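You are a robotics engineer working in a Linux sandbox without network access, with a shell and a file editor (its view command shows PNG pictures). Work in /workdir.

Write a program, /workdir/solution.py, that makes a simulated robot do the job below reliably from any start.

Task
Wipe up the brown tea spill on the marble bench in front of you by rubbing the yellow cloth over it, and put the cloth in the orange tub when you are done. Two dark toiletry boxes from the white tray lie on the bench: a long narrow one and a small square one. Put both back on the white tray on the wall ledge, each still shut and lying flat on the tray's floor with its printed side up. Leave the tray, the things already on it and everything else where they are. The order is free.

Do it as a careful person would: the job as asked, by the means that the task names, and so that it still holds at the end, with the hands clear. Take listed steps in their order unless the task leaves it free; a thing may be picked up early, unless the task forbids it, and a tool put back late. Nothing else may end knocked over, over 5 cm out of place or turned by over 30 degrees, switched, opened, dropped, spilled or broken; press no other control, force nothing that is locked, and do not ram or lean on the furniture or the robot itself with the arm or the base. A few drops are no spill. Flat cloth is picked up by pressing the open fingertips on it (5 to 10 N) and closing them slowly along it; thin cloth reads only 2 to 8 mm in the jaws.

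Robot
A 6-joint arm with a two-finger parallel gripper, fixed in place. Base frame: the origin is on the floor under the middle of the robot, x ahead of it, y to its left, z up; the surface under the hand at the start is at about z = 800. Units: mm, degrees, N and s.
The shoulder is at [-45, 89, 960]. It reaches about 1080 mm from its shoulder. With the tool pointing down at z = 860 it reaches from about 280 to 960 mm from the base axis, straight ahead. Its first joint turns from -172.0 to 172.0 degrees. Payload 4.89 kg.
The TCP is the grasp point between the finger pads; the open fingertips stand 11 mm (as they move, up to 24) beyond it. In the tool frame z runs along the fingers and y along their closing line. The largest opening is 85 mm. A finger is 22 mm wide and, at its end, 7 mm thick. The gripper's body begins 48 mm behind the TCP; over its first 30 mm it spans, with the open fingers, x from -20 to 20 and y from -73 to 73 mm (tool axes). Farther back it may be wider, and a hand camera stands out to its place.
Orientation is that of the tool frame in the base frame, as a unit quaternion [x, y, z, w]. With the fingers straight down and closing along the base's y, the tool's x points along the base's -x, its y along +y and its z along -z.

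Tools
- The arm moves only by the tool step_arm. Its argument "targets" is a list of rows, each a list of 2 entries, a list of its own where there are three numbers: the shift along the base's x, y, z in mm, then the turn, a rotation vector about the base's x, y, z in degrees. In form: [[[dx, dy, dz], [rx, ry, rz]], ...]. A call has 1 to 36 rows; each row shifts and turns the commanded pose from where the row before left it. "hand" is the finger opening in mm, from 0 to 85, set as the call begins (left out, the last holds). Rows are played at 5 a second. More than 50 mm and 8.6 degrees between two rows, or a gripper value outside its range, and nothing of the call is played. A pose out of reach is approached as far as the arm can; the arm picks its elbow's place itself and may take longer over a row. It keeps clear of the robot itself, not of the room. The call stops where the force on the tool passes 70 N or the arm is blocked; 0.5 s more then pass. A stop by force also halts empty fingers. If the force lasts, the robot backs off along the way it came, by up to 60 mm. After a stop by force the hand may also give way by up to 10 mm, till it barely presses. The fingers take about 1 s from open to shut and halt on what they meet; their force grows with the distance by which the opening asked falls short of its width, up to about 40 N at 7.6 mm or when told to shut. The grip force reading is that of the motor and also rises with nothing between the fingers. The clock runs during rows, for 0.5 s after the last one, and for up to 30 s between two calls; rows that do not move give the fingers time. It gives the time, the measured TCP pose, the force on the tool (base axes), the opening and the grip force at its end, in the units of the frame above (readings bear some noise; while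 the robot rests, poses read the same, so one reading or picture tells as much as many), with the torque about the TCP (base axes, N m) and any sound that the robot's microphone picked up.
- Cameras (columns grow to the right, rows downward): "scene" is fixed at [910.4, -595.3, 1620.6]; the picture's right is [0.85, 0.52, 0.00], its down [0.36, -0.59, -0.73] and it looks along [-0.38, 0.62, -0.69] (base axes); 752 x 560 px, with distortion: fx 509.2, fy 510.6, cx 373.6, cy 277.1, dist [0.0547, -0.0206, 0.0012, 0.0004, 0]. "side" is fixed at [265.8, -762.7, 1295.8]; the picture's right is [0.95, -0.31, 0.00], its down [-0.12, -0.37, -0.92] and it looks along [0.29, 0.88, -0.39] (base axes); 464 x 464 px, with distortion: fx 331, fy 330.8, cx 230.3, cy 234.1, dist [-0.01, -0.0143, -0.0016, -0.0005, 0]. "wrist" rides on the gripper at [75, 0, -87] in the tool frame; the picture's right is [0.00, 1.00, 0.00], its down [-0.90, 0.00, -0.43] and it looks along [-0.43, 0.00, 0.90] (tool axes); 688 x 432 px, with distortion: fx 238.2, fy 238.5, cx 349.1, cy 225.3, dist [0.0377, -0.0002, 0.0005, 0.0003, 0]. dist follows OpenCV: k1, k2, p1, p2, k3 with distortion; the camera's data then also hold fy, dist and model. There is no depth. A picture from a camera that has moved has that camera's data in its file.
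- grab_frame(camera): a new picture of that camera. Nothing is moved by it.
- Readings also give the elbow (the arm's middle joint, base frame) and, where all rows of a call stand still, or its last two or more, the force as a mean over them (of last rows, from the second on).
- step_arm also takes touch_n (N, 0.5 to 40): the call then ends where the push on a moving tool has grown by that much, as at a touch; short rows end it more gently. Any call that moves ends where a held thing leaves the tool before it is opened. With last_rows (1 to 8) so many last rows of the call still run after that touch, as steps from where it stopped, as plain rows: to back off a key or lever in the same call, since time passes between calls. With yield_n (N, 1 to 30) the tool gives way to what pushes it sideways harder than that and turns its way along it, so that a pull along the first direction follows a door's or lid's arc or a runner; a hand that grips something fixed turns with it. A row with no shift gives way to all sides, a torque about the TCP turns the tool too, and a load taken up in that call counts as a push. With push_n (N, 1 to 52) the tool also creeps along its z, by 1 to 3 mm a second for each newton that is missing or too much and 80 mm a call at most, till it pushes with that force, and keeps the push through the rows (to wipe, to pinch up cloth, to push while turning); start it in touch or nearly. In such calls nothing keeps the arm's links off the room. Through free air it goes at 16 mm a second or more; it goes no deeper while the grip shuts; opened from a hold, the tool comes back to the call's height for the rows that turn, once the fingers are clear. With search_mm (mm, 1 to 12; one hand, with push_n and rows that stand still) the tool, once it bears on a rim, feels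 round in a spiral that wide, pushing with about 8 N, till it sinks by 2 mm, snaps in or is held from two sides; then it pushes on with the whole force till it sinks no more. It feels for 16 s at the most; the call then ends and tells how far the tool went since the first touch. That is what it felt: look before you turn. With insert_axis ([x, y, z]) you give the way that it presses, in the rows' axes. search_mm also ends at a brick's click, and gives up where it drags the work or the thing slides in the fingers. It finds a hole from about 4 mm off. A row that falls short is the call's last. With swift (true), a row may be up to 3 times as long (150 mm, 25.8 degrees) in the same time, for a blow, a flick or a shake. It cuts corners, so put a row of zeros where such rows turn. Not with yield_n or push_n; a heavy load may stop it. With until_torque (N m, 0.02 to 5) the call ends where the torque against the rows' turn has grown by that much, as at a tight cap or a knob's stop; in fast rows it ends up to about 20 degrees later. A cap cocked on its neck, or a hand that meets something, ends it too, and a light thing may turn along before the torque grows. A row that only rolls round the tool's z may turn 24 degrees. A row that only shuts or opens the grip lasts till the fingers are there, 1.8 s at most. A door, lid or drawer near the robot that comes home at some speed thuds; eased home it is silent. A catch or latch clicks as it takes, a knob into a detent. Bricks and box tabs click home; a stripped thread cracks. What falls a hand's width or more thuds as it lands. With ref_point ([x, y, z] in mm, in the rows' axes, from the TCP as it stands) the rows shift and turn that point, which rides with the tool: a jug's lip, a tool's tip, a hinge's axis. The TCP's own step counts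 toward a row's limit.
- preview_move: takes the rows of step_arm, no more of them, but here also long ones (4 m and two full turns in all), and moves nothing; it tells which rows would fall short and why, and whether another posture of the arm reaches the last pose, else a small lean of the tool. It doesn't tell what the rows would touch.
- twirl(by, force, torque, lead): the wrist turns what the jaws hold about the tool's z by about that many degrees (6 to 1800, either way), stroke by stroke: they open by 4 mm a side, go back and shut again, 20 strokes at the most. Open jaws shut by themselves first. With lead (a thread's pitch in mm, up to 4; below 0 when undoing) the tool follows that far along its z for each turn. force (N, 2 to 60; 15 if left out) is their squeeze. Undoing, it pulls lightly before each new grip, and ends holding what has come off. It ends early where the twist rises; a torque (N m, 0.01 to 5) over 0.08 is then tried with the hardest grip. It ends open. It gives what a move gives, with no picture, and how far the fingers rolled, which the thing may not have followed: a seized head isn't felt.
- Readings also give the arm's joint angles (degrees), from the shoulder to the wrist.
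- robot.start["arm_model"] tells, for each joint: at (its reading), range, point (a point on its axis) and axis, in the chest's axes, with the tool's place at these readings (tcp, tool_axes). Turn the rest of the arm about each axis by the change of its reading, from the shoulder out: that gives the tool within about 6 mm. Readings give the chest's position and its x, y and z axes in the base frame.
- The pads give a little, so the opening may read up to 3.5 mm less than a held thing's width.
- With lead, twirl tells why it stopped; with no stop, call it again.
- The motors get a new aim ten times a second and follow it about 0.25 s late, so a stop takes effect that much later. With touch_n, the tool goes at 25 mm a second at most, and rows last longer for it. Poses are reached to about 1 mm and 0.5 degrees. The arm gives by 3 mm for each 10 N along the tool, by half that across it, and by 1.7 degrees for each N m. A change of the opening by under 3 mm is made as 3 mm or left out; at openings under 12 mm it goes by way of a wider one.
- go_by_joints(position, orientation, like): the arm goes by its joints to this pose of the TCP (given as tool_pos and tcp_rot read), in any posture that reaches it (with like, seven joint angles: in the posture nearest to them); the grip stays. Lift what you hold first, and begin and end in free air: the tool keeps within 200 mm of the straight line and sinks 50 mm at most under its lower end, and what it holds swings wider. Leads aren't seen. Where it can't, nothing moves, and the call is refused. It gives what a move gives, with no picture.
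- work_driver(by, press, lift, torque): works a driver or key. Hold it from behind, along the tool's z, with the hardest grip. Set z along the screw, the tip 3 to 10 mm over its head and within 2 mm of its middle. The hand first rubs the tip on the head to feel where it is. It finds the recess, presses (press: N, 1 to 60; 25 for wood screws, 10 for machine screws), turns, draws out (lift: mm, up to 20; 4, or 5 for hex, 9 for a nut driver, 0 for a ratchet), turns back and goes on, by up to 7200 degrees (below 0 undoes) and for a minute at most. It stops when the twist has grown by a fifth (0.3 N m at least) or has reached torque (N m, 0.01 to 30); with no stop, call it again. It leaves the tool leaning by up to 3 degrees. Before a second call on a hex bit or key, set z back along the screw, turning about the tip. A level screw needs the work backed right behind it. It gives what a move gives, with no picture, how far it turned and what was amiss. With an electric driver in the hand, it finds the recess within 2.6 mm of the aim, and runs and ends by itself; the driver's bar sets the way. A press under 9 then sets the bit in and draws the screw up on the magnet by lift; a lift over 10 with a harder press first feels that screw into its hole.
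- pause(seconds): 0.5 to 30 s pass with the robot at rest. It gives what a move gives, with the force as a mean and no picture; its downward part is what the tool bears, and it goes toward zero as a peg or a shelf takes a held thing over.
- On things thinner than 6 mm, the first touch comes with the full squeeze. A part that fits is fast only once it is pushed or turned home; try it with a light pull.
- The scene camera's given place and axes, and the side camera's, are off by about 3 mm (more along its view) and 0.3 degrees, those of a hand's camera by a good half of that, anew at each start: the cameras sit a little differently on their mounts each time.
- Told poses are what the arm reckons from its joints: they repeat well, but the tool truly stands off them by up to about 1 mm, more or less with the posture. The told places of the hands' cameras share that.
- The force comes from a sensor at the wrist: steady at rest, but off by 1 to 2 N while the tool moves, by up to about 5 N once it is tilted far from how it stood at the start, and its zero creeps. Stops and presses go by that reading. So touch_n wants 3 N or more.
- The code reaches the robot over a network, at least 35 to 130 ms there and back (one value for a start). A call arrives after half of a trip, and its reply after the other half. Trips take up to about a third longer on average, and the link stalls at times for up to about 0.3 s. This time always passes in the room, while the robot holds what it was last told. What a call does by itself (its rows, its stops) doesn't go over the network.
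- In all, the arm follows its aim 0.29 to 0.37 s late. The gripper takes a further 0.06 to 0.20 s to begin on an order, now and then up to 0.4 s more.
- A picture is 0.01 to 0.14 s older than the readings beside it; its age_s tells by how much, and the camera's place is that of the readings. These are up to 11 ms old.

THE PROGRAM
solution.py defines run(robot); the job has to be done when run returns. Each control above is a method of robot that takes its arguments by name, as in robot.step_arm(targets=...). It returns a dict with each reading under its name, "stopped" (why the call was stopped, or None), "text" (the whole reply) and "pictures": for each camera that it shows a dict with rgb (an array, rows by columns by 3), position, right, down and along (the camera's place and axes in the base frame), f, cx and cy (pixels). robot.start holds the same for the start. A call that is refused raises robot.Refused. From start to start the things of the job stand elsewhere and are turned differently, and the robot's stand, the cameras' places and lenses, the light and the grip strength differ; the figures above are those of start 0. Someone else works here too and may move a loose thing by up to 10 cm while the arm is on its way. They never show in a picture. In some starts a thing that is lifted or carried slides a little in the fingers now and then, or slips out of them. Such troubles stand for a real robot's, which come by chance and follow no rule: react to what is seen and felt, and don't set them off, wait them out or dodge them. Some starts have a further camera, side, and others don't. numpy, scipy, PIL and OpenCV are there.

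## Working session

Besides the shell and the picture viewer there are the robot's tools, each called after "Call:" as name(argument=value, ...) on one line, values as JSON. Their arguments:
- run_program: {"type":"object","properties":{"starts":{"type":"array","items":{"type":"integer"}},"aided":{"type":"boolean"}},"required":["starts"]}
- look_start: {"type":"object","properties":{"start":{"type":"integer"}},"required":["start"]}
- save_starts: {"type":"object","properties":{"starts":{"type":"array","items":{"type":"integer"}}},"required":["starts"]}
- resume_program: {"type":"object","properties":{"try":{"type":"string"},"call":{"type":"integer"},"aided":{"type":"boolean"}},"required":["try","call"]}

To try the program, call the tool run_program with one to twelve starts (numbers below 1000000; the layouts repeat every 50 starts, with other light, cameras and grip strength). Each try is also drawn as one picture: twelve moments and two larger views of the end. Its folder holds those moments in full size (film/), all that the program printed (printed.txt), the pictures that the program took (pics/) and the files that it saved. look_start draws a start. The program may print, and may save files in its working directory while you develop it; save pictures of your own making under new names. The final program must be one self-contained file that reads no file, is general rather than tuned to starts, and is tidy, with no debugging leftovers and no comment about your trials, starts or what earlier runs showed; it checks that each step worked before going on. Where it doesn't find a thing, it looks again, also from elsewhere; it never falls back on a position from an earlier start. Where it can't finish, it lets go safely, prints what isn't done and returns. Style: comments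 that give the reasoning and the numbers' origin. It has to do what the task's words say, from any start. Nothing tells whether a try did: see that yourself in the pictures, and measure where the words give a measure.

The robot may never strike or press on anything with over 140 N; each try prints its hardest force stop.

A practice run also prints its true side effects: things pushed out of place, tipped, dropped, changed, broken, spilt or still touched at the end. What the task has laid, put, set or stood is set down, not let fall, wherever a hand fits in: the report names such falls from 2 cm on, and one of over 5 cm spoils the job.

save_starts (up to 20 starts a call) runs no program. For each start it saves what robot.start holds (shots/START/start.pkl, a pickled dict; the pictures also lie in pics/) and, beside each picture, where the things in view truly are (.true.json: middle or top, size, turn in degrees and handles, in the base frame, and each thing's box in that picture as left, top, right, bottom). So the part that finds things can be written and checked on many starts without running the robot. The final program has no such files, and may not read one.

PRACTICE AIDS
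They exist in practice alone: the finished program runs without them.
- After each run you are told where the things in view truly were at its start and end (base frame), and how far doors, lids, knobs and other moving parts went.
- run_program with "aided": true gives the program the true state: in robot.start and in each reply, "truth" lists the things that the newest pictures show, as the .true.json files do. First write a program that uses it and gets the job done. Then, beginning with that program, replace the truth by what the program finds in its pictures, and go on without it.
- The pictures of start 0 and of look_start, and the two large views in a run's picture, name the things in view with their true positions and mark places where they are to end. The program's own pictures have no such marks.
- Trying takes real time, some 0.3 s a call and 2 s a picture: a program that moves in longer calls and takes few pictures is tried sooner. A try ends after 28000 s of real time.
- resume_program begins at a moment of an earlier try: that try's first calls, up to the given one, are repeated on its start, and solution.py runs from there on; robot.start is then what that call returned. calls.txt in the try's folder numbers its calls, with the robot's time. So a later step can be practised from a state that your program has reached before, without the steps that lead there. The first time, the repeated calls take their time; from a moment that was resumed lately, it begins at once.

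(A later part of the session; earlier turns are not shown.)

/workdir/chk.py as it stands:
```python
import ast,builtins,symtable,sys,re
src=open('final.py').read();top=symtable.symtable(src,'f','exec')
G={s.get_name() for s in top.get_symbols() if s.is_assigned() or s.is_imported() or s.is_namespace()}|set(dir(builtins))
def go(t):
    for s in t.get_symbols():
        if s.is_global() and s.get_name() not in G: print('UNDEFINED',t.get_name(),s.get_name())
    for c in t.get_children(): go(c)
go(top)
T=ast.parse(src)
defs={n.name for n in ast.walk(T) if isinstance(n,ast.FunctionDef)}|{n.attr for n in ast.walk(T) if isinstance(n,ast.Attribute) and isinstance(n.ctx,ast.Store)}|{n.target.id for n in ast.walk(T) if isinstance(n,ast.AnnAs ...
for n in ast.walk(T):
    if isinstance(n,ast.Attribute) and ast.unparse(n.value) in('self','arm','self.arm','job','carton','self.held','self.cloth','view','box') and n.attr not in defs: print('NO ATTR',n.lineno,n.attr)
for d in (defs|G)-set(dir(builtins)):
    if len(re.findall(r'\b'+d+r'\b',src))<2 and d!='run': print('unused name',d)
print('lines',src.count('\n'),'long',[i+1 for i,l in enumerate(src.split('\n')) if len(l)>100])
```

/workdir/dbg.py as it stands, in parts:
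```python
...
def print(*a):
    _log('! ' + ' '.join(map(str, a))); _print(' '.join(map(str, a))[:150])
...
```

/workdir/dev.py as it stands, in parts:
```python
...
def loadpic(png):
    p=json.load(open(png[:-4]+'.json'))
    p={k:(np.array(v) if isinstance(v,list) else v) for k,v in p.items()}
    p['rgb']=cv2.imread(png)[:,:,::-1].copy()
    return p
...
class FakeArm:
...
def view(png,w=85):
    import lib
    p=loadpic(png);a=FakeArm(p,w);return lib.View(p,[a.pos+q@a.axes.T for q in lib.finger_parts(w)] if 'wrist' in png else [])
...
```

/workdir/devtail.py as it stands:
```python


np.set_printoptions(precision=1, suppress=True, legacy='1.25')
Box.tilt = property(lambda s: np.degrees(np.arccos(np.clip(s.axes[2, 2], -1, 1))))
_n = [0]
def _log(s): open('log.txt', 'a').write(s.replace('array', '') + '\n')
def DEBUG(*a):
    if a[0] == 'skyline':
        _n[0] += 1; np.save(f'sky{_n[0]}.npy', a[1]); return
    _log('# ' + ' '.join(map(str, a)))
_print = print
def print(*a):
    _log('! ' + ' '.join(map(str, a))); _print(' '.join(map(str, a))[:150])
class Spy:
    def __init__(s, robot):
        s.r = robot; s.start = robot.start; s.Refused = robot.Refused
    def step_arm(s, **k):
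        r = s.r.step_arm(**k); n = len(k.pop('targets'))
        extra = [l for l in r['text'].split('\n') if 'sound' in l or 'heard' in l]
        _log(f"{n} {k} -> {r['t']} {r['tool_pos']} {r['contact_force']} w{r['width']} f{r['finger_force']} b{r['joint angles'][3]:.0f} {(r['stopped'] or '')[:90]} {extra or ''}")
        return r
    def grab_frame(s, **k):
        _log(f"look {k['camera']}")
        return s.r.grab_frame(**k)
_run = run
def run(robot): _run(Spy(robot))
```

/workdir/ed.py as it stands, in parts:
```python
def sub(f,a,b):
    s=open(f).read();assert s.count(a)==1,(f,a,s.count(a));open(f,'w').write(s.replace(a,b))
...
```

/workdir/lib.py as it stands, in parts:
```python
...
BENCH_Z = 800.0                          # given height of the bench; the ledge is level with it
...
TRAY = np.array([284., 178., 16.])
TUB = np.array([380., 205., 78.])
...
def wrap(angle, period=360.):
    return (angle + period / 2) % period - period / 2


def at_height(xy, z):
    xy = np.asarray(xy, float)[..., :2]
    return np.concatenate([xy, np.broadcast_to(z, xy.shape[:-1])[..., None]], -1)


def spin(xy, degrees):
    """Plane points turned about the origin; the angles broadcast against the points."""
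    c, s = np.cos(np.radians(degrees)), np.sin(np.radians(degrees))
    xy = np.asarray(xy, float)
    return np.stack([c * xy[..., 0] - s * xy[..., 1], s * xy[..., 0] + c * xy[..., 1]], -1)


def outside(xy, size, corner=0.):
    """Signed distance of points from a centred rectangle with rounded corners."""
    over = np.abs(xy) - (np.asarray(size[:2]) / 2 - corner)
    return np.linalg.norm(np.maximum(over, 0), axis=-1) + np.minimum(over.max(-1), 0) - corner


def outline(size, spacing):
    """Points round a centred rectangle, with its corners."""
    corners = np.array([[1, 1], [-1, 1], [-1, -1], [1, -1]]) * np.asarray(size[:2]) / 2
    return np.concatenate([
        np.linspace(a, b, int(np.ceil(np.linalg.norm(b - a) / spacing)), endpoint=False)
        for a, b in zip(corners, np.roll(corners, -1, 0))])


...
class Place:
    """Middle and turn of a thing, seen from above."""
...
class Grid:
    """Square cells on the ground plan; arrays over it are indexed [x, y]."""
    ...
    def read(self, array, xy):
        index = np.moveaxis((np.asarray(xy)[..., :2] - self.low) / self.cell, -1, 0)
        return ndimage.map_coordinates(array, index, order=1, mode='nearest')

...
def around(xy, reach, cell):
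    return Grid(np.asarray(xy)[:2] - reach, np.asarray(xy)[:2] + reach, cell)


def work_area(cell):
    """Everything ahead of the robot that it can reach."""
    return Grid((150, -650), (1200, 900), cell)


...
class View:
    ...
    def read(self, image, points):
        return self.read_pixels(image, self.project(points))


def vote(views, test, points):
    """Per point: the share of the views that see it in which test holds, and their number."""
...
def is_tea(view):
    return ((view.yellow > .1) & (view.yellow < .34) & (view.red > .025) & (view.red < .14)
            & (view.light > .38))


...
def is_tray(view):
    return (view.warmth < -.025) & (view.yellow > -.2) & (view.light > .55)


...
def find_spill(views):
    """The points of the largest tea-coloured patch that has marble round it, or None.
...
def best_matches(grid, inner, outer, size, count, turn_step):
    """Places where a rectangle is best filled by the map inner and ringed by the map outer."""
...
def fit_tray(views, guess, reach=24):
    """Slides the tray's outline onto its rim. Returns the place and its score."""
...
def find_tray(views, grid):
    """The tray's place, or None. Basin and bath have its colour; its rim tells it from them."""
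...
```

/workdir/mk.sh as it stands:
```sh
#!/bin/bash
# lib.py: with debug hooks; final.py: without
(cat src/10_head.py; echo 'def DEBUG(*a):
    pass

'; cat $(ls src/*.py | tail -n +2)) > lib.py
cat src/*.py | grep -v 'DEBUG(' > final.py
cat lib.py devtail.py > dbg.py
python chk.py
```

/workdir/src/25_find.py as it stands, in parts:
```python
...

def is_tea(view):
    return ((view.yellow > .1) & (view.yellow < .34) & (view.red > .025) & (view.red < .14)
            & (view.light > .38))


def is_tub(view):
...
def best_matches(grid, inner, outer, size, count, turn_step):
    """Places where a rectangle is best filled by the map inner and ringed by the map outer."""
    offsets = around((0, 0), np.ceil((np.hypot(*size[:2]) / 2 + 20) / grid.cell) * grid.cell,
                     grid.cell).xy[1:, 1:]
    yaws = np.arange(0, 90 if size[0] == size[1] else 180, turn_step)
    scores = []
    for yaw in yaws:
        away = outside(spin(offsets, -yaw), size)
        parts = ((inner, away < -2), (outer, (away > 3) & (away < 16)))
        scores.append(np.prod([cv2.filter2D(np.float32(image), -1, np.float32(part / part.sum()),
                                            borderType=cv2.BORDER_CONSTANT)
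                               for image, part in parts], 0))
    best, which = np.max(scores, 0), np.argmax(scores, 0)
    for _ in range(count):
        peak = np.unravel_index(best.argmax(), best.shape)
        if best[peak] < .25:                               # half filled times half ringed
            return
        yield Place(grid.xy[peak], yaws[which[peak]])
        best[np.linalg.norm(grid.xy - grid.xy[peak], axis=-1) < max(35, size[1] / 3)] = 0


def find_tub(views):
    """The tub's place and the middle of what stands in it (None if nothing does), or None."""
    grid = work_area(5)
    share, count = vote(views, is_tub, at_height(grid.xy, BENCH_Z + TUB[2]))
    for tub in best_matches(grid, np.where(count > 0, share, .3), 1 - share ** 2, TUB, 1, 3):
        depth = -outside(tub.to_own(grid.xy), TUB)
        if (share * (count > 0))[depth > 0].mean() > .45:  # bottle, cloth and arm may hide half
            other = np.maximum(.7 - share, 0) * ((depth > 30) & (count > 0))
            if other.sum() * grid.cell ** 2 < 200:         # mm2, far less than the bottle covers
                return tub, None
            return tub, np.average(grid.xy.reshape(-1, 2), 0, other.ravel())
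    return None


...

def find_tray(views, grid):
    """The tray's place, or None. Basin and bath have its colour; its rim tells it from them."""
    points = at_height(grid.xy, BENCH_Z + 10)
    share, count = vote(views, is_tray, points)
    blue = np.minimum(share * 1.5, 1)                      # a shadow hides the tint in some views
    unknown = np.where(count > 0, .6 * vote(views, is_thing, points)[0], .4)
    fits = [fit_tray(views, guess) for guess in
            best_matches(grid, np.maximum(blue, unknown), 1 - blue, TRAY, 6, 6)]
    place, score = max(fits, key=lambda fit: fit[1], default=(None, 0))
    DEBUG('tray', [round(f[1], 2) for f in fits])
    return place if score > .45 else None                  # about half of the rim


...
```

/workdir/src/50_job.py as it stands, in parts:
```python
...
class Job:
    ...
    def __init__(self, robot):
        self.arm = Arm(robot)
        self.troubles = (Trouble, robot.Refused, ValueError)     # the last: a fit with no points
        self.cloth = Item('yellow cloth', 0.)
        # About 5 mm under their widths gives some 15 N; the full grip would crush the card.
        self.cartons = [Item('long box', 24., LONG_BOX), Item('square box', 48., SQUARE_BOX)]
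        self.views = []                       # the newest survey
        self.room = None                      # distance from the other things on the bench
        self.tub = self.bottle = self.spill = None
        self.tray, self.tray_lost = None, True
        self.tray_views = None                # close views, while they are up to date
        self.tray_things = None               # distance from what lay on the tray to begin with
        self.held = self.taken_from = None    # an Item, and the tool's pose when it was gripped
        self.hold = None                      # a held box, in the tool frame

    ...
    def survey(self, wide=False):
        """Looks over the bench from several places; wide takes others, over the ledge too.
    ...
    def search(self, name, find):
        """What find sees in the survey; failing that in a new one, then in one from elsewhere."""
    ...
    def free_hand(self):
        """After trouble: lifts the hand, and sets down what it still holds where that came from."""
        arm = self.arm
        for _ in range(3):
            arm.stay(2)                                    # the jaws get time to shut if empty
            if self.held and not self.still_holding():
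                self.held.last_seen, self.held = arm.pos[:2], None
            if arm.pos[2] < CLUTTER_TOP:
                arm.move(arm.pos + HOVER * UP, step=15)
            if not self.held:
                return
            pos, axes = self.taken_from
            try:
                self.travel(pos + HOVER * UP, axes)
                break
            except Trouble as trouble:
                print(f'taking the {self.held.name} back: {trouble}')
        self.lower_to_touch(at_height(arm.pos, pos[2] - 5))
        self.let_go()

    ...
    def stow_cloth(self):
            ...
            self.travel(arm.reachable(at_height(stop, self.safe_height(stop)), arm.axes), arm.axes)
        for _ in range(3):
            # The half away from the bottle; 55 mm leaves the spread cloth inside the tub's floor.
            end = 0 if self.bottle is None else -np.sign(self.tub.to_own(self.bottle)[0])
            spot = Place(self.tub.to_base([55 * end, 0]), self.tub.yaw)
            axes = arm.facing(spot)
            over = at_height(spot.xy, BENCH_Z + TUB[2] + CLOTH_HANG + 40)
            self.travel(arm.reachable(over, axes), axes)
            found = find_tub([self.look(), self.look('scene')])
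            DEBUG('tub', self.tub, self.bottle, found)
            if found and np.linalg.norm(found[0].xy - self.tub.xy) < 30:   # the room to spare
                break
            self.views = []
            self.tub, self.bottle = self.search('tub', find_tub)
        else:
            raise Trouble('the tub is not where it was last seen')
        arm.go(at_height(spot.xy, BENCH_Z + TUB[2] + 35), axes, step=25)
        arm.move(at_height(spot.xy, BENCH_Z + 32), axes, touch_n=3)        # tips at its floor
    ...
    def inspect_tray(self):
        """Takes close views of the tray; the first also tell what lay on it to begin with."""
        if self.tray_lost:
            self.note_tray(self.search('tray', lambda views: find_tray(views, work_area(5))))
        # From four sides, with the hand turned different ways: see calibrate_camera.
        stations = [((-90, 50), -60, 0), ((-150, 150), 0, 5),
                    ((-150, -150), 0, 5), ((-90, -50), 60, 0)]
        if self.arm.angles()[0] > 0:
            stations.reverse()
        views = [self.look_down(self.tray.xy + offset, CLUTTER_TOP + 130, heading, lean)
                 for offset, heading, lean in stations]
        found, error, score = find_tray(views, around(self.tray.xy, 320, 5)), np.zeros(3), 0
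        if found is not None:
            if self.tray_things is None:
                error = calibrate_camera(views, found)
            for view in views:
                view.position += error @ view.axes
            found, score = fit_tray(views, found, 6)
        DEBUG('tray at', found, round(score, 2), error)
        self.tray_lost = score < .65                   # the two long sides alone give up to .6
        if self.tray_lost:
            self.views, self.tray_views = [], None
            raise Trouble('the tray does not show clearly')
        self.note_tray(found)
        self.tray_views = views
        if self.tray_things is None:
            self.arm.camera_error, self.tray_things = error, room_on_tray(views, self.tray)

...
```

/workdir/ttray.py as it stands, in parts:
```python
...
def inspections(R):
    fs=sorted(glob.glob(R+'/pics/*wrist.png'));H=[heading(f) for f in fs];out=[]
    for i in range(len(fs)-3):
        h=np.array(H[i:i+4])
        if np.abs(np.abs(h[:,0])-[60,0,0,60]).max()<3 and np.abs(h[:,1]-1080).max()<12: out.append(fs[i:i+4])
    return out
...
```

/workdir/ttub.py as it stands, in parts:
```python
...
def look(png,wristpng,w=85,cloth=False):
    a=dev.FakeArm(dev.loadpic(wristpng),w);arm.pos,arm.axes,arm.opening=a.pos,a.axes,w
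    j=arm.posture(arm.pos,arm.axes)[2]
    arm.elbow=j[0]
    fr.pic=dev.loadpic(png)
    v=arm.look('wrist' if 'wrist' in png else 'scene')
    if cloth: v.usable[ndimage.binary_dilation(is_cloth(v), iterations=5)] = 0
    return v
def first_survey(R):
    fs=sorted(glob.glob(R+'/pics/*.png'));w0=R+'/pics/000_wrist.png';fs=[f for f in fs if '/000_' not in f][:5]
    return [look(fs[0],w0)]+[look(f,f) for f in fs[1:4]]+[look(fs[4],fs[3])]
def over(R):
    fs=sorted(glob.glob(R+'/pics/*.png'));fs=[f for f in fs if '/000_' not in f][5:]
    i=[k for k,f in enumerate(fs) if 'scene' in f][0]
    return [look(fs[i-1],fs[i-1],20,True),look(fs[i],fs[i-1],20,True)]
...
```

```bash
cd /workdir && cat runs/020_start35/printed.txt | uniq -c; cat runs/020_start33/printed.txt; cat > t1.py <<'E'
from ttray import *
np.set_printoptions(precision=2,suppress=True,linewidth=160)
lib.DEBUG=print
rows=[]
for fs in inspections('runs/020_start35')[:5]:
    vs=[dev.view(f) for f in fs];print([f[-13:-10] for f in fs])
    for v in vs: v.position+=np.array([1,1.2,.6])@v.axes
    grid=around((1044,280),320,5)
    print(find_tray(vs,grid), fit_tray(vs,Place(np.array([1044.,280]),98),6))
    points = at_height(grid.xy, BENCH_Z + 10)
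    share, count = vote(vs, is_tray, points)
    blue = np.minimum(share * 1.5, 1)
    unknown = np.where(count > 0, .6 * vote(vs, is_thing, points)[0], .4)
    print([(g.xy,g.yaw) for g in best_matches(grid, np.maximum(blue, unknown), 1 - blue, TRAY, 6, 6)])
    ims=[]
    for v in vs:
        rgb,seen=v.read(v.rgb,points);t,_=v.read(is_tray(v),points)
        im=np.clip(rgb[...,::-1]*170,0,255).astype(np.uint8);im[~seen]//=4
        im[(t>.5)&seen,1]=220
        ims.append(im)
    ims.append(np.dstack([np.maximum(blue,unknown)*255]*3).astype(np.uint8))
    rows.append(np.hstack(ims))
cv2.imwrite('v/a.png',cv2.resize(np.vstack(rows[:3]),None,fx=2,fy=2))
E
python t1.py | sed 's/array//g; s/np.float..//g; s/np.int64//g'
```

```text
      6 laying the long box on the tray: the tray does not show clearly
      6 laying the square box on the tray: the tray does not show clearly
      6 laying the long box on the tray: the tray does not show clearly
      1 Not done: laying the long box on the tray; laying the square box on the tray
All done.
['068', '071', '073', '075']
tray [(0.29), (0.87), (0.18), (0.34), (0.02), (0.03)]
Place(xy=([1045.,  281.]), yaw=(97.7)) (Place(xy=([1045.,  281.]), yaw=(97.7)), (0.873576232652624))
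[(([1089,  230]), (6)), (([1054,  280]), (96)), (([1029,  225]), (0)), (([1074,  355]), (0)), (([1244,  345]), (96)), (([1239,  405]), (96))]
['117', '122', '126', '131']
tray [(0.3), (0.1), (0.18), (0.16), (0.16), (0.12)]
None (Place(xy=([1044.5,  281. ]), yaw=(98.0)), (0.8856323499719805))
[(([1094,  230]), (6)), (([1179,  230]), (0)), (([1139,  275]), (72)), (([1154,  175]), (162)), (([1064,  380]), (12)), (([1034,  225]), (0))]
['144', '148', '153', '157']
tray [(0.3), (0.11), (0.18), (0.16), (0.15), (0.17)]
None (Place(xy=([1045.,  281.]), yaw=(98.0)), (0.8809086775579372))
[(([1089,  230]), (6)), (([1179,  230]), (0)), (([1139,  275]), (72)), (([1154,  175]), (162)), (([1064,  385]), (12)), (([1029,  225]), (0))]
['170', '174', '179', '183']
tray [(0.29), (0.11), (0.19), (0.13), (0.09), (0.18)]
None (Place(xy=([1045.,  281.]), yaw=(98.0)), (0.8739107276211265))
[(([1089,  230]), (6)), (([1179,  230]), (0)), (([1134,  275]), (72)), (([1149,  175]), (162)), (([1059,  385]), (18)), (([1029,  225]), (0))]
['196', '200', '205', '209']
tray [(0.3), (0.16), (0.19), (0.1), (0.09), (0.19)]
None (Place(xy=([1045.,  281.]), yaw=(98.0)), (0.882870509151668))
[(([1089,  230]), (6)), (([1169,  210]), (174)), (([1139,  265]), (72)), (([1059,  385]), (18)), (([1144,  155]), (150)), (([1029,  225]), (0))]
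```

View /workdir/v/a.png

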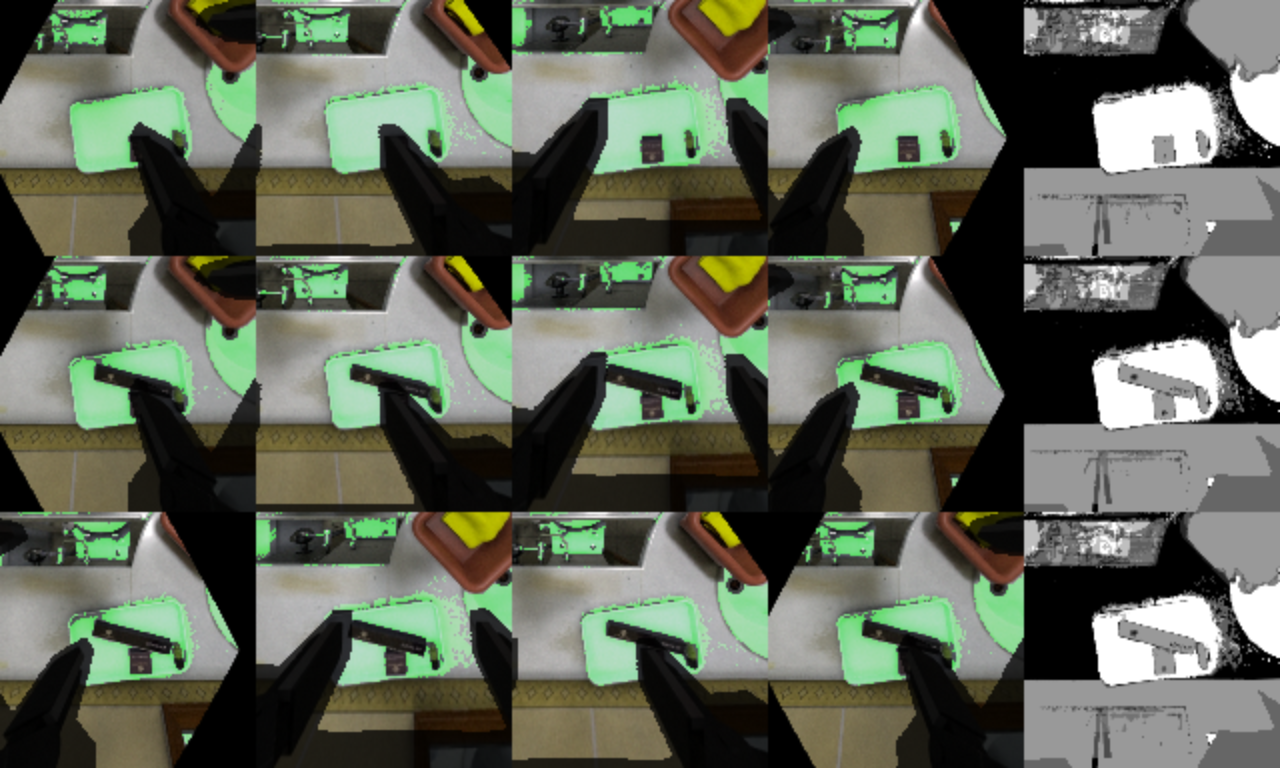

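```bash
cd /workdir && cat ed.py; python - <<'E'
from ed import *
f='src/25_find.py'
sub(f,'''    """Places where a rectangle is best filled by the map inner and ringed by the map outer."""
    offsets = around((0, 0), np.ceil((np.hypot(*size[:2]) / 2 + 20) / grid.cell) * grid.cell,
                     grid.cell).xy[1:, 1:]
''','''    """Places where a rectangle is best filled by the map inner and ringed by the map outer.

    The ring is broad for a large thing, whose walls and glow spread its colour past its outline.
    """
    ring = max(16, size[1] / 3)
    offsets = around((0, 0), np.ceil((np.hypot(*size[:2]) / 2 + ring) / grid.cell + 1) * grid.cell,
                     grid.cell).xy[1:, 1:]
''')
sub(f,'(away > 3) & (away < 16))','(away > 3) & (away < ring))')
E
./mk.sh; cat > t2.py <<'E'
from ttub import *
import ttray
from multiprocessing import Pool
np.set_printoptions(precision=0,suppress=True,linewidth=160)
def margin(grid,inner,outer,size,ring,ref,step):
    offsets = around((0, 0), np.ceil((np.hypot(*size[:2]) / 2 + ring) / grid.cell+1) * grid.cell, grid.cell).xy[1:, 1:]
    good=bad=0
    near=np.linalg.norm(grid.xy-ref.xy,axis=-1)
    for yaw in range(0,180,step):
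        away = outside(spin(offsets, -yaw), size)
        parts = ((inner, away < -2), (outer, (away > 3) & (away < ring)))
        s=np.prod([cv2.filter2D(np.float32(image), -1, np.float32(part / part.sum()),borderType=cv2.BORDER_CONSTANT) for image, part in parts],0)
        d=abs(wrap(yaw-ref.yaw,180))
        if d<8:
            g=np.where(near<30,s,0)
            if g.max()>good: good=g.max();err=grid.xy.reshape(-1,2)[g.argmax()]-ref.xy
        bad=max(bad,s.max() if d>20 else s[near>50].max())
    return good,bad,err
def one(R):
    try:
        vs=first_survey(R);o=over(R)
    except Exception as e: return R+' skip'
    ref=find_tub(o)
    if ref is None: return R+' skip'
    ref=ref[0];grid=Grid((300,100),(1100,900),5);t=R[5:]
    for views in (vs,o):
        share,count=vote(views,is_tub,at_height(grid.xy,BENCH_Z+TUB[2]))
        low=vote(views,is_tub,at_height(grid.xy,BENCH_Z+30))[0]
        for ring,out in ((16,share),(68,share),(16,np.minimum(low,share)),(68,np.minimum(low,share))):
            g,b,e=margin(grid,np.where(count>0,share,.3),1-out**2,TUB,ring,ref,3)
            t+=f' {g-b:+.2f}/{np.linalg.norm(e):.0f}'
        t+=' |'
    return t
if __name__=='__main__':
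    cv2.setNumThreads(1)
    with Pool(2) as p:
        for t in p.map(one,sys.argv[1:]): print(t)
E
time python t2.py runs/020_* runs/019_* runs/010_*
```

```text
def sub(f,a,b):
    s=open(f).read();assert s.count(a)==1,(f,a,s.count(a));open(f,'w').write(s.replace(a,b))
def between(f,a,b,new):
    s=open(f).read();i=s.index(a);j=s.index(b,i) if b else len(s);open(f,'w').write(s[:i]+new+s[j:])
lines 1404 long []
020_start30 -0.04/28 +0.03/27 +0.05/11 +0.06/7 | +0.06/5 +0.07/0 +0.09/5 +0.07/5 |
020_start31 +0.16/5 +0.13/5 +0.14/0 +0.11/0 | +0.15/0 +0.13/0 +0.14/0 +0.11/0 |
020_start32 +0.15/7 +0.13/7 +0.13/11 +0.12/7 | +0.13/0 +0.12/0 +0.12/0 +0.11/0 |
020_start33 +0.14/0 +0.14/0 +0.11/5 +0.12/0 | +0.12/0 +0.11/0 +0.11/0 +0.11/0 |
020_start34 +0.06/7 +0.05/5 +0.12/7 +0.07/7 | +0.11/0 +0.04/0 +0.12/5 +0.07/5 |
020_start35 +0.10/0 +0.09/7 +0.12/7 +0.08/0 | +0.15/0 +0.10/0 +0.12/0 +0.09/0 |
020_start36 +0.16/0 +0.12/0 +0.10/0 +0.10/0 | +0.14/0 +0.11/0 +0.11/0 +0.10/0 |
020_start37 +0.14/0 +0.15/0 +0.13/0 +0.12/0 | +0.14/0 +0.12/0 +0.12/0 +0.12/0 |
020_start38 +0.08/5 +0.04/0 +0.11/7 +0.06/5 | +0.11/11 +0.03/11 +0.10/7 +0.06/5 |
020_start39 +0.12/5 +0.11/0 +0.10/5 +0.09/5 | +0.12/0 +0.10/0 +0.09/0 +0.09/5 |
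019_start113 +0.13/7 +0.12/7 +0.12/0 +0.09/7 | +0.12/5 +0.10/0 +0.13/0 +0.09/0 |
019_start114 +0.08/7 +0.11/7 +0.09/7 +0.08/7 | +0.11/0 +0.10/0 +0.08/0 +0.08/5 |
019_start121 +0.13/5 +0.12/5 +0.11/0 +0.09/5 | +0.13/5 +0.11/0 +0.11/0 +0.09/0 |
019_start124 +0.16/7 +0.15/7 +0.12/7 +0.13/7 | +0.12/0 +0.11/0 +0.11/0 +0.10/0 |
010_start20 +0.16/0 +0.13/0 +0.14/0 +0.11/0 | +0.15/0 +0.12/0 +0.14/0 +0.11/0 |
010_start22 +0.17/7 +0.14/7 +0.12/7 +0.11/7 | +0.15/0 +0.12/0 +0.12/0 +0.11/0 |
010_start23 +0.04/5 +0.06/5 +0.08/0 +0.06/5 | +0.11/0 +0.09/0 +0.09/0 +0.08/0 |
010_start25 +0.09/5 +0.11/5 +0.08/5 +0.10/5 | +0.10/0 +0.09/0 +0.09/5 +0.08/5 |
010_start26 +0.15/5 +0.12/5 +0.13/5 +0.10/5 | +0.14/0 +0.11/0 +0.14/5 +0.10/0 |
010_start27 +0.10/7 +0.11/7 +0.09/5 +0.08/5 | +0.14/5 +0.11/0 +0.13/0 +0.10/0 |
010_start28 +0.06/5 +0.10/0 +0.10/5 +0.09/0 | +0.12/0 +0.11/0 +0.11/0 +0.09/0 |
010_start29 +0.15/5 +0.13/5 +0.13/0 +0.10/5 | +0.15/0 +0.12/0 +0.15/0 +0.11/0 |
real	0m36.138s
user	1m5.223s
sys	0m0.533s
```

```bash
cd /workdir && cat > t3.py <<'E'
from ttub import *
import ttray
from t2 import margin
from multiprocessing import Pool
np.set_printoptions(precision=0,suppress=True,linewidth=160)
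def one(R):
    ins=ttray.inspections(R)
    if not ins: return R+' skip'
    sets=[first_survey(R)]+[[dev.view(f) for f in fs] for fs in (ins[0],ins[min(2,len(ins)-1)])]
    ref=find_tray(sets[1],Grid((650,-500),(1300,650),5))
    if ref is None: return R+' none'
    t=R[5:]
    for k,views in enumerate(sets):
        grid=around(ref.xy,320,5) if k else work_area(5)
        points = at_height(grid.xy, BENCH_Z + 10)
        share, count = vote(views, is_tray, points)
        blue = np.minimum(share * 1.5, 1)
        unknown = np.where(count > 0, .6 * vote(views, is_thing, points)[0], .4)
        for ring in (16,59):
            g,b,e=margin(grid,np.maximum(blue,unknown),1-blue,TRAY,ring,ref,6)
            t+=f' {g-b:+.2f}/{np.linalg.norm(e):.0f}'
        t+=' |'
    return t
if __name__=='__main__':
    cv2.setNumThreads(1)
    with Pool(2) as p:
        for t in p.map(one,sys.argv[1:]): print(t)
E
time python t3.py runs/020_* runs/019_* runs/010_* runs/009_* runs/011_*
```

```text
020_start30 +0.26/9 +0.20/9 | +0.21/5 +0.19/7 | +0.20/5 +0.17/5 |
020_start31 +0.26/6 +0.17/6 | +0.24/0 +0.18/5 | +0.14/0 +0.16/7 |
020_start32 +0.29/10 +0.16/10 | +0.21/5 +0.13/5 | +0.10/5 +0.11/5 |
020_start33 +0.19/3 +0.15/3 | +0.22/5 +0.17/5 | +0.14/5 +0.15/5 |
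020_start34 +0.16/11 +0.12/11 | +0.10/0 +0.06/5 | +0.05/0 +0.04/5 |
020_start35 +0.09/19 +0.15/15 | -0.06/5 +0.10/7 | -0.12/5 +0.08/5 |
020_start36 +0.16/6 +0.14/6 | +0.22/5 +0.14/5 | +0.14/5 +0.12/5 |
020_start37 +0.17/6 +0.12/2 | +0.24/5 +0.17/5 | +0.14/5 +0.15/5 |
020_start38 +0.18/12 +0.16/12 | +0.12/5 +0.16/7 | +0.06/5 +0.15/7 |
020_start39 +0.16/17 +0.16/17 | +0.19/0 +0.15/5 | +0.13/0 +0.13/5 |
019_start113 +0.21/4 +0.14/4 | +0.14/5 +0.09/7 | +0.13/5 +0.09/7 |
019_start114 +0.14/26 +0.12/29 | +0.22/5 +0.12/5 | +0.15/5 +0.12/5 |
019_start121 +0.07/9 +0.14/9 | +0.13/5 +0.11/5 | +0.04/5 +0.07/5 |
019_start124 +0.18/11 +0.17/11 | +0.20/0 +0.15/5 | +0.14/5 +0.13/5 |
010_start20 +0.17/15 +0.16/15 | +0.17/5 +0.16/5 | +0.06/5 +0.14/5 |
010_start22 +0.11/18 +0.14/18 | +0.07/5 +0.09/10 | +0.03/10 +0.08/10 |
010_start23 +0.23/10 +0.16/10 | +0.23/5 +0.19/5 | +0.15/5 +0.16/5 |
010_start25 +0.24/5 +0.16/11 | +0.17/5 +0.11/5 | +0.07/0 +0.05/5 |
010_start26 +0.17/6 +0.08/6 | +0.19/5 +0.09/5 | +0.11/5 +0.08/5 |
010_start27 +0.22/5 +0.18/5 | +0.26/0 +0.17/0 | +0.16/0 +0.14/0 |
010_start28 +0.20/9 +0.11/12 | +0.13/5 +0.09/10 | +0.08/5 +0.07/10 |
010_start29 +0.25/6 +0.19/6 | +0.18/5 +0.14/5 | +0.12/5 +0.14/5 |
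009_start19 +0.21/2 +0.17/2 | +0.25/0 +0.21/5 | +0.17/0 +0.19/5 |
011_start50 +0.17/1 +0.13/10 | +0.10/5 +0.06/5 | +0.06/5 +0.05/5 |
011_start52 +0.15/20 +0.15/20 | +0.25/5 +0.20/5 | +0.20/5 +0.18/5 |
011_start59 +0.18/18 +0.12/18 | +0.18/0 +0.12/5 | +0.11/0 +0.09/5 |
011_start62 +0.12/10 +0.10/10 | +0.14/5 +0.12/5 | +0.10/5 +0.09/5 |
real	0m39.522s
user	1m5.609s
sys	0m2.720s
```

```bash
cd /workdir && python - <<'E'
from ed import *
f='src/25_find.py'
sub(f,'''    """The tub's place and the middle of what stands in it (None if nothing does), or None."""
    grid = work_area(5)
    share, count = vote(views, is_tub, at_height(grid.xy, BENCH_Z + TUB[2]))
    for tub in best_matches(grid, np.where(count > 0, share, .3), 1 - share ** 2, TUB, 1, 3):
''','''    """The tub's place and the middle of what stands in it (None if nothing does), or None.

    Its outer wall tints spots beside the rim too, but not the same spots lower down.
    """
    grid = work_area(5)
    share, count = vote(views, is_tub, at_height(grid.xy, BENCH_Z + TUB[2]))
    solid = np.minimum(share, vote(views, is_tub, at_height(grid.xy, BENCH_Z + 30))[0])
    for tub in best_matches(grid, np.where(count > 0, share, .3), 1 - solid ** 2, TUB, 1, 3):
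''')
sub(f,'''def find_tray(views, grid):
''','''def find_tray(views, grid, known=()):
''')
sub(f,'''    fits = [fit_tray(views, guess) for guess in
            best_matches(grid, np.maximum(blue, unknown), 1 - blue, TRAY, 6, 6)]
''','''    guesses = [*known, *best_matches(grid, np.maximum(blue, unknown), 1 - blue, TRAY, 6, 6)]
    fits = [fit_tray(views, guess) for guess in guesses]
''')
f='src/50_job.py'
sub(f,'''        found, error, score = find_tray(views, around(self.tray.xy, 320, 5)), np.zeros(3), 0
''','''        found = find_tray(views, around(self.tray.xy, 320, 5), [self.tray])
        error, score = np.zeros(3), 0
''')
sub(f,'''            found = find_tub([self.look(), self.look('scene')])
''','''            close = [self.look(), self.look('scene')]
            found = find_tub(close)
''')
sub(f,'''                break
            self.views = []
            self.tub, self.bottle = self.search('tub', find_tub)
''','''                break
            self.survey(wide=again)
            self.views += close
            self.tub, self.bottle = self.search('tub', find_tub)
''')
sub(f,'''        for _ in range(3):
            # The half away''','''        for again in (False, True, True):
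            # The half away''')
E
./mk.sh; python ttub.py runs/020_* | sed 's/array//g'; grep -c . runs/020_start3[23]/calls.txt; ls runs/020_start33/pics | grep png | tr '\n' ' '; echo; ls runs/020_start32/pics | grep png | tr '\n' ' '
```

```text
lines 1411 long []
runs/020_start30 (([695, 430]), 135, ([642., 506.])) (([700, 430]), 132, ([645., 508.]))
runs/020_start31 (([645, 490]), 132, ([597., 595.])) (([645, 490]), 132, ([612., 553.]))
runs/020_start32 (([690, 495]), 132, ([621., 580.])) (([695, 490]), 132, ([646., 534.]))
runs/020_start33 (([640, 495]), 132, ([573., 575.])) (([640, 495]), 132, ([593., 542.]))
runs/020_start34 (([630, 495]), 135, ([561., 577.])) (([640, 490]), 132, ([580., 569.]))
runs/020_start35 (([695, 540]), 138, ([623., 626.])) (([695, 540]), 135, ([638., 630.]))
runs/020_start36 (([640, 540]), 132, ([587., 650.])) (([640, 540]), 132, ([607., 609.]))
runs/020_start37 (([645, 540]), 132, ([575., 623.])) (([645, 540]), 132, ([601., 585.]))
runs/020_start38 (([625, 435]), 132, ([559., 528.])) (([630, 430]), 135, ([569., 512.]))
runs/020_start39 (([650, 495]), 132, ([602., 598.])) (([645, 490]), 132, ([621., 534.]))
runs/020_start32/calls.txt:120
runs/020_start33/calls.txt:132
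000_scene.png 000_side.png 000_wrist.png 001_scene.png 003_wrist.png 006_wrist.png 008_wrist.png 009_scene.png 011_wrist.png 015_wrist.png 046_wrist.png 049_wrist.png 062_wrist.png 064_wrist.png 070_wrist.png 071_scene.png 079_wrist.png 082_wrist.png 084_wrist.png 086_wrist.png 089_wrist.png 091_wrist.png 093_wrist.png 096_wrist.png 098_wrist.png 102_wrist.png 109_wrist.png 112_wrist.png 119_wrist.png 121_wrist.png 123_wrist.png 125_wrist.png 128_wrist.png 130_wrist.png 132_wrist.png 134_wrist.png 138_wrist.png 144_wrist.png 147_wrist.png 154_wrist.png 156_wrist.png 158_wrist.png 160_wrist.png 
000_scene.png 000_side.png 000_wrist.png 001_scene.png 003_wrist.png 005_wrist.png 008_wrist.png 009_scene.png 011_wrist.png 016_wrist.png 047_wrist.png 050_wrist.png 056_wrist.png 057_scene.png 066_wrist.png 069_wrist.png 071_wrist.png 073_wrist.png 076_wrist.png 078_wrist.png 081_wrist.png 083_wrist.png 085_wrist.png 089_wrist.png 097_wrist.png 099_wrist.png 106_wrist.png 108_wrist.png 111_wrist.png 113_wrist.png 115_wrist.png 117_wrist.png 120_wrist.png 122_wrist.png 126_wrist.png 132_wrist.png 135_wrist.png 142_wrist.png 144_wrist.png 146_wrist.png 148_wrist.png 
```

```bash
cd /workdir && cat > t1.py <<'E'
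from ttub import *
rows=[]
R='runs/020_start33'
vs=first_survey(R);sp=find_spill(vs);mid=sp.mean(0)
grid=around(mid,110,.7);P=at_height(grid.xy,BENCH_Z)
a=[];b=[]
for v in [vs[2]]+[look(f'{R}/pics/{n}_wrist.png',f'{R}/pics/{n}_wrist.png',20,True) for n in ('046','049','062','064')]:
    rgb,seen=v.read(v.rgb,P);t,_=v.read(is_tea(v),P)
    im=np.clip(rgb[...,::-1]*190,0,255).astype(np.uint8);a.append(im.copy());im[~seen]//=4
    im[(t>.5)&seen]=(0,0,255);b.append(im)
cv2.imwrite('v/a.png',np.vstack([np.hstack(a),np.hstack(b)]))
E
python t1.py
```

```text
(no output)
```

View /workdir/v/a.png

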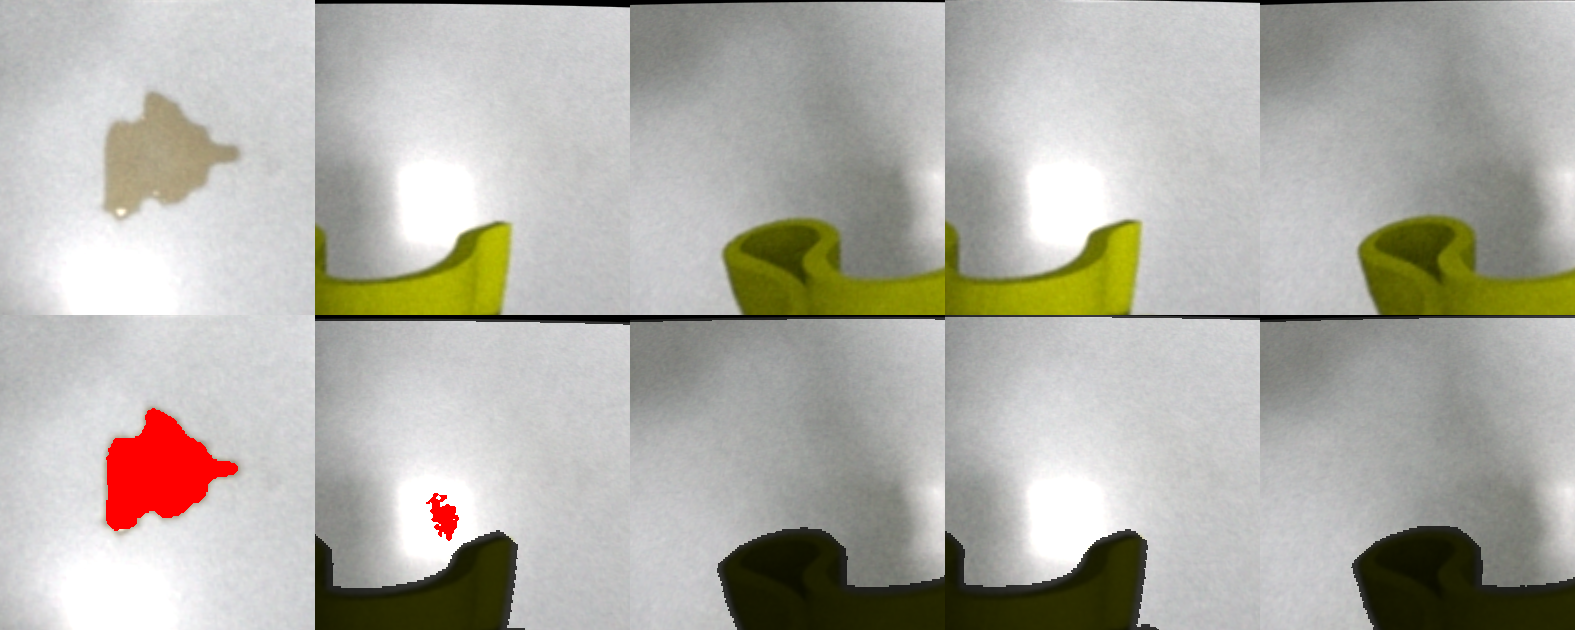

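```bash
cd /workdir && python - <<'E'
from ed import *
sub('src/25_find.py','''def is_tea(view):
    return ((view.yellow > .1) & (view.yellow < .34) & (view.red > .025) & (view.red < .14)
            & (view.light > .38))
''','''def is_tea(view):
    """Tea, also in a shadow. The lamp's glare may have the same tint, but is far brighter."""
    return ((view.yellow > .1) & (view.yellow < .34) & (view.red > .025) & (view.red < .14)
            & (view.light > .38) & (view.light < 1.25))
''')
E
./mk.sh; cat > t4.py <<'E'
from ttub import *
from multiprocessing import Pool
import os
def old(view): return ((view.yellow > .1) & (view.yellow < .34) & (view.red > .025) & (view.red < .14)& (view.light > .38))
def one(R):
    try: vs=first_survey(R)
    except Exception as e: return None
    sp=find_spill(vs);new=lib.is_tea;lib.is_tea=old;sp0=find_spill(vs);lib.is_tea=new
    if sp is None: return f'{R[5:]} NONE {sp0 is None}'
    t=f'{R[5:]} {len(sp)}/{len(sp0)}'
    fs=[f for f in sorted(glob.glob(R+'/pics/*wrist.png')) if abs(dev.FakeArm(dev.loadpic(f)).pos[2]-1070)<4][:2]
    grid=around(sp.mean(0),90,2);P=at_height(grid.xy,BENCH_Z)
    for f in fs:
        v=look(f,f,20,True);y,seen=v.read(v.yellow,P);l=v.read(v.light,P)[0];r=v.read(v.red,P)[0]
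        m=np.where(seen&(l<1.25)&(l>.38),np.minimum(y/.1,r/.025),0)
        t+=f' {ndimage.grey_opening(m,footprint=ndimage.generate_binary_structure(2,1)).max():.1f}'
    return t
if __name__=='__main__':
    cv2.setNumThreads(1)
    with Pool(2) as p: print('; '.join(t for t in p.map(one,sys.argv[1:]) if t).replace('_start',':'))
E
time python t4.py runs/0{08,09,10,11,12,18,19,20}_*
```

```text
lines 1412 long []
008:13 548/548 0.1 0.3; 008:19 533/533 0.1 0.2; 008:20 538/538 0.2 0.2; 008:21 560/560 0.2 0.4; 008:22 547/547 0.1 0.2; 008:23 542/542 0.2 0.3; 008:24 537/537 0.1 0.2; 008:25 532/532 0.2 0.2; 009:19 542/542 0.2 0.2; 010:20 542/542 0.2 0.2; 010:22 544/544 0.1 0.2; 010:23 547/547 0.2 0.3; 010:25 530/530 0.2 0.2; 010:26 540/540 0.1 0.2; 010:27 563/563 0.2 0.2; 010:28 539/539 0.1 0.2; 010:29 533/533 0.1 0.3; 011:50 542/542; 011:52 536/536; 011:59 530/530; 011:62 535/535; 012:53 538/538; 012:59 535/535; 012:66 539/539; 018:101 567/567; 018:104 551/551; 018:107 540/540; 019:113 547/547 0.2 0.2; 019:114 542/542 0.2 0.3; 019:121 547/548 0.2 0.3; 019:124 543/527 0.1 0.2; 020:30 562/563 0.2 0.2; 020:31 538/538 0.1 0.2; 020:32 553/553 0.2 0.2; 020:33 524/524 0.1 0.2; 020:34 547/547 0.1 0.2; 020:35 550/550 0.1 0.3; 020:36 538/538 0.1 0.2; 020:37 542/542 0.2 0.2; 020:38 543/543 0.2 0.2; 020:39 538/538 0.1 0.2
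real	0m26.664s
user	0m41.602s
sys	0m4.063s
```

```bash
cd /workdir && ./mk.sh && cp dbg.py solution.py
```

```text
lines 1412 long []
```

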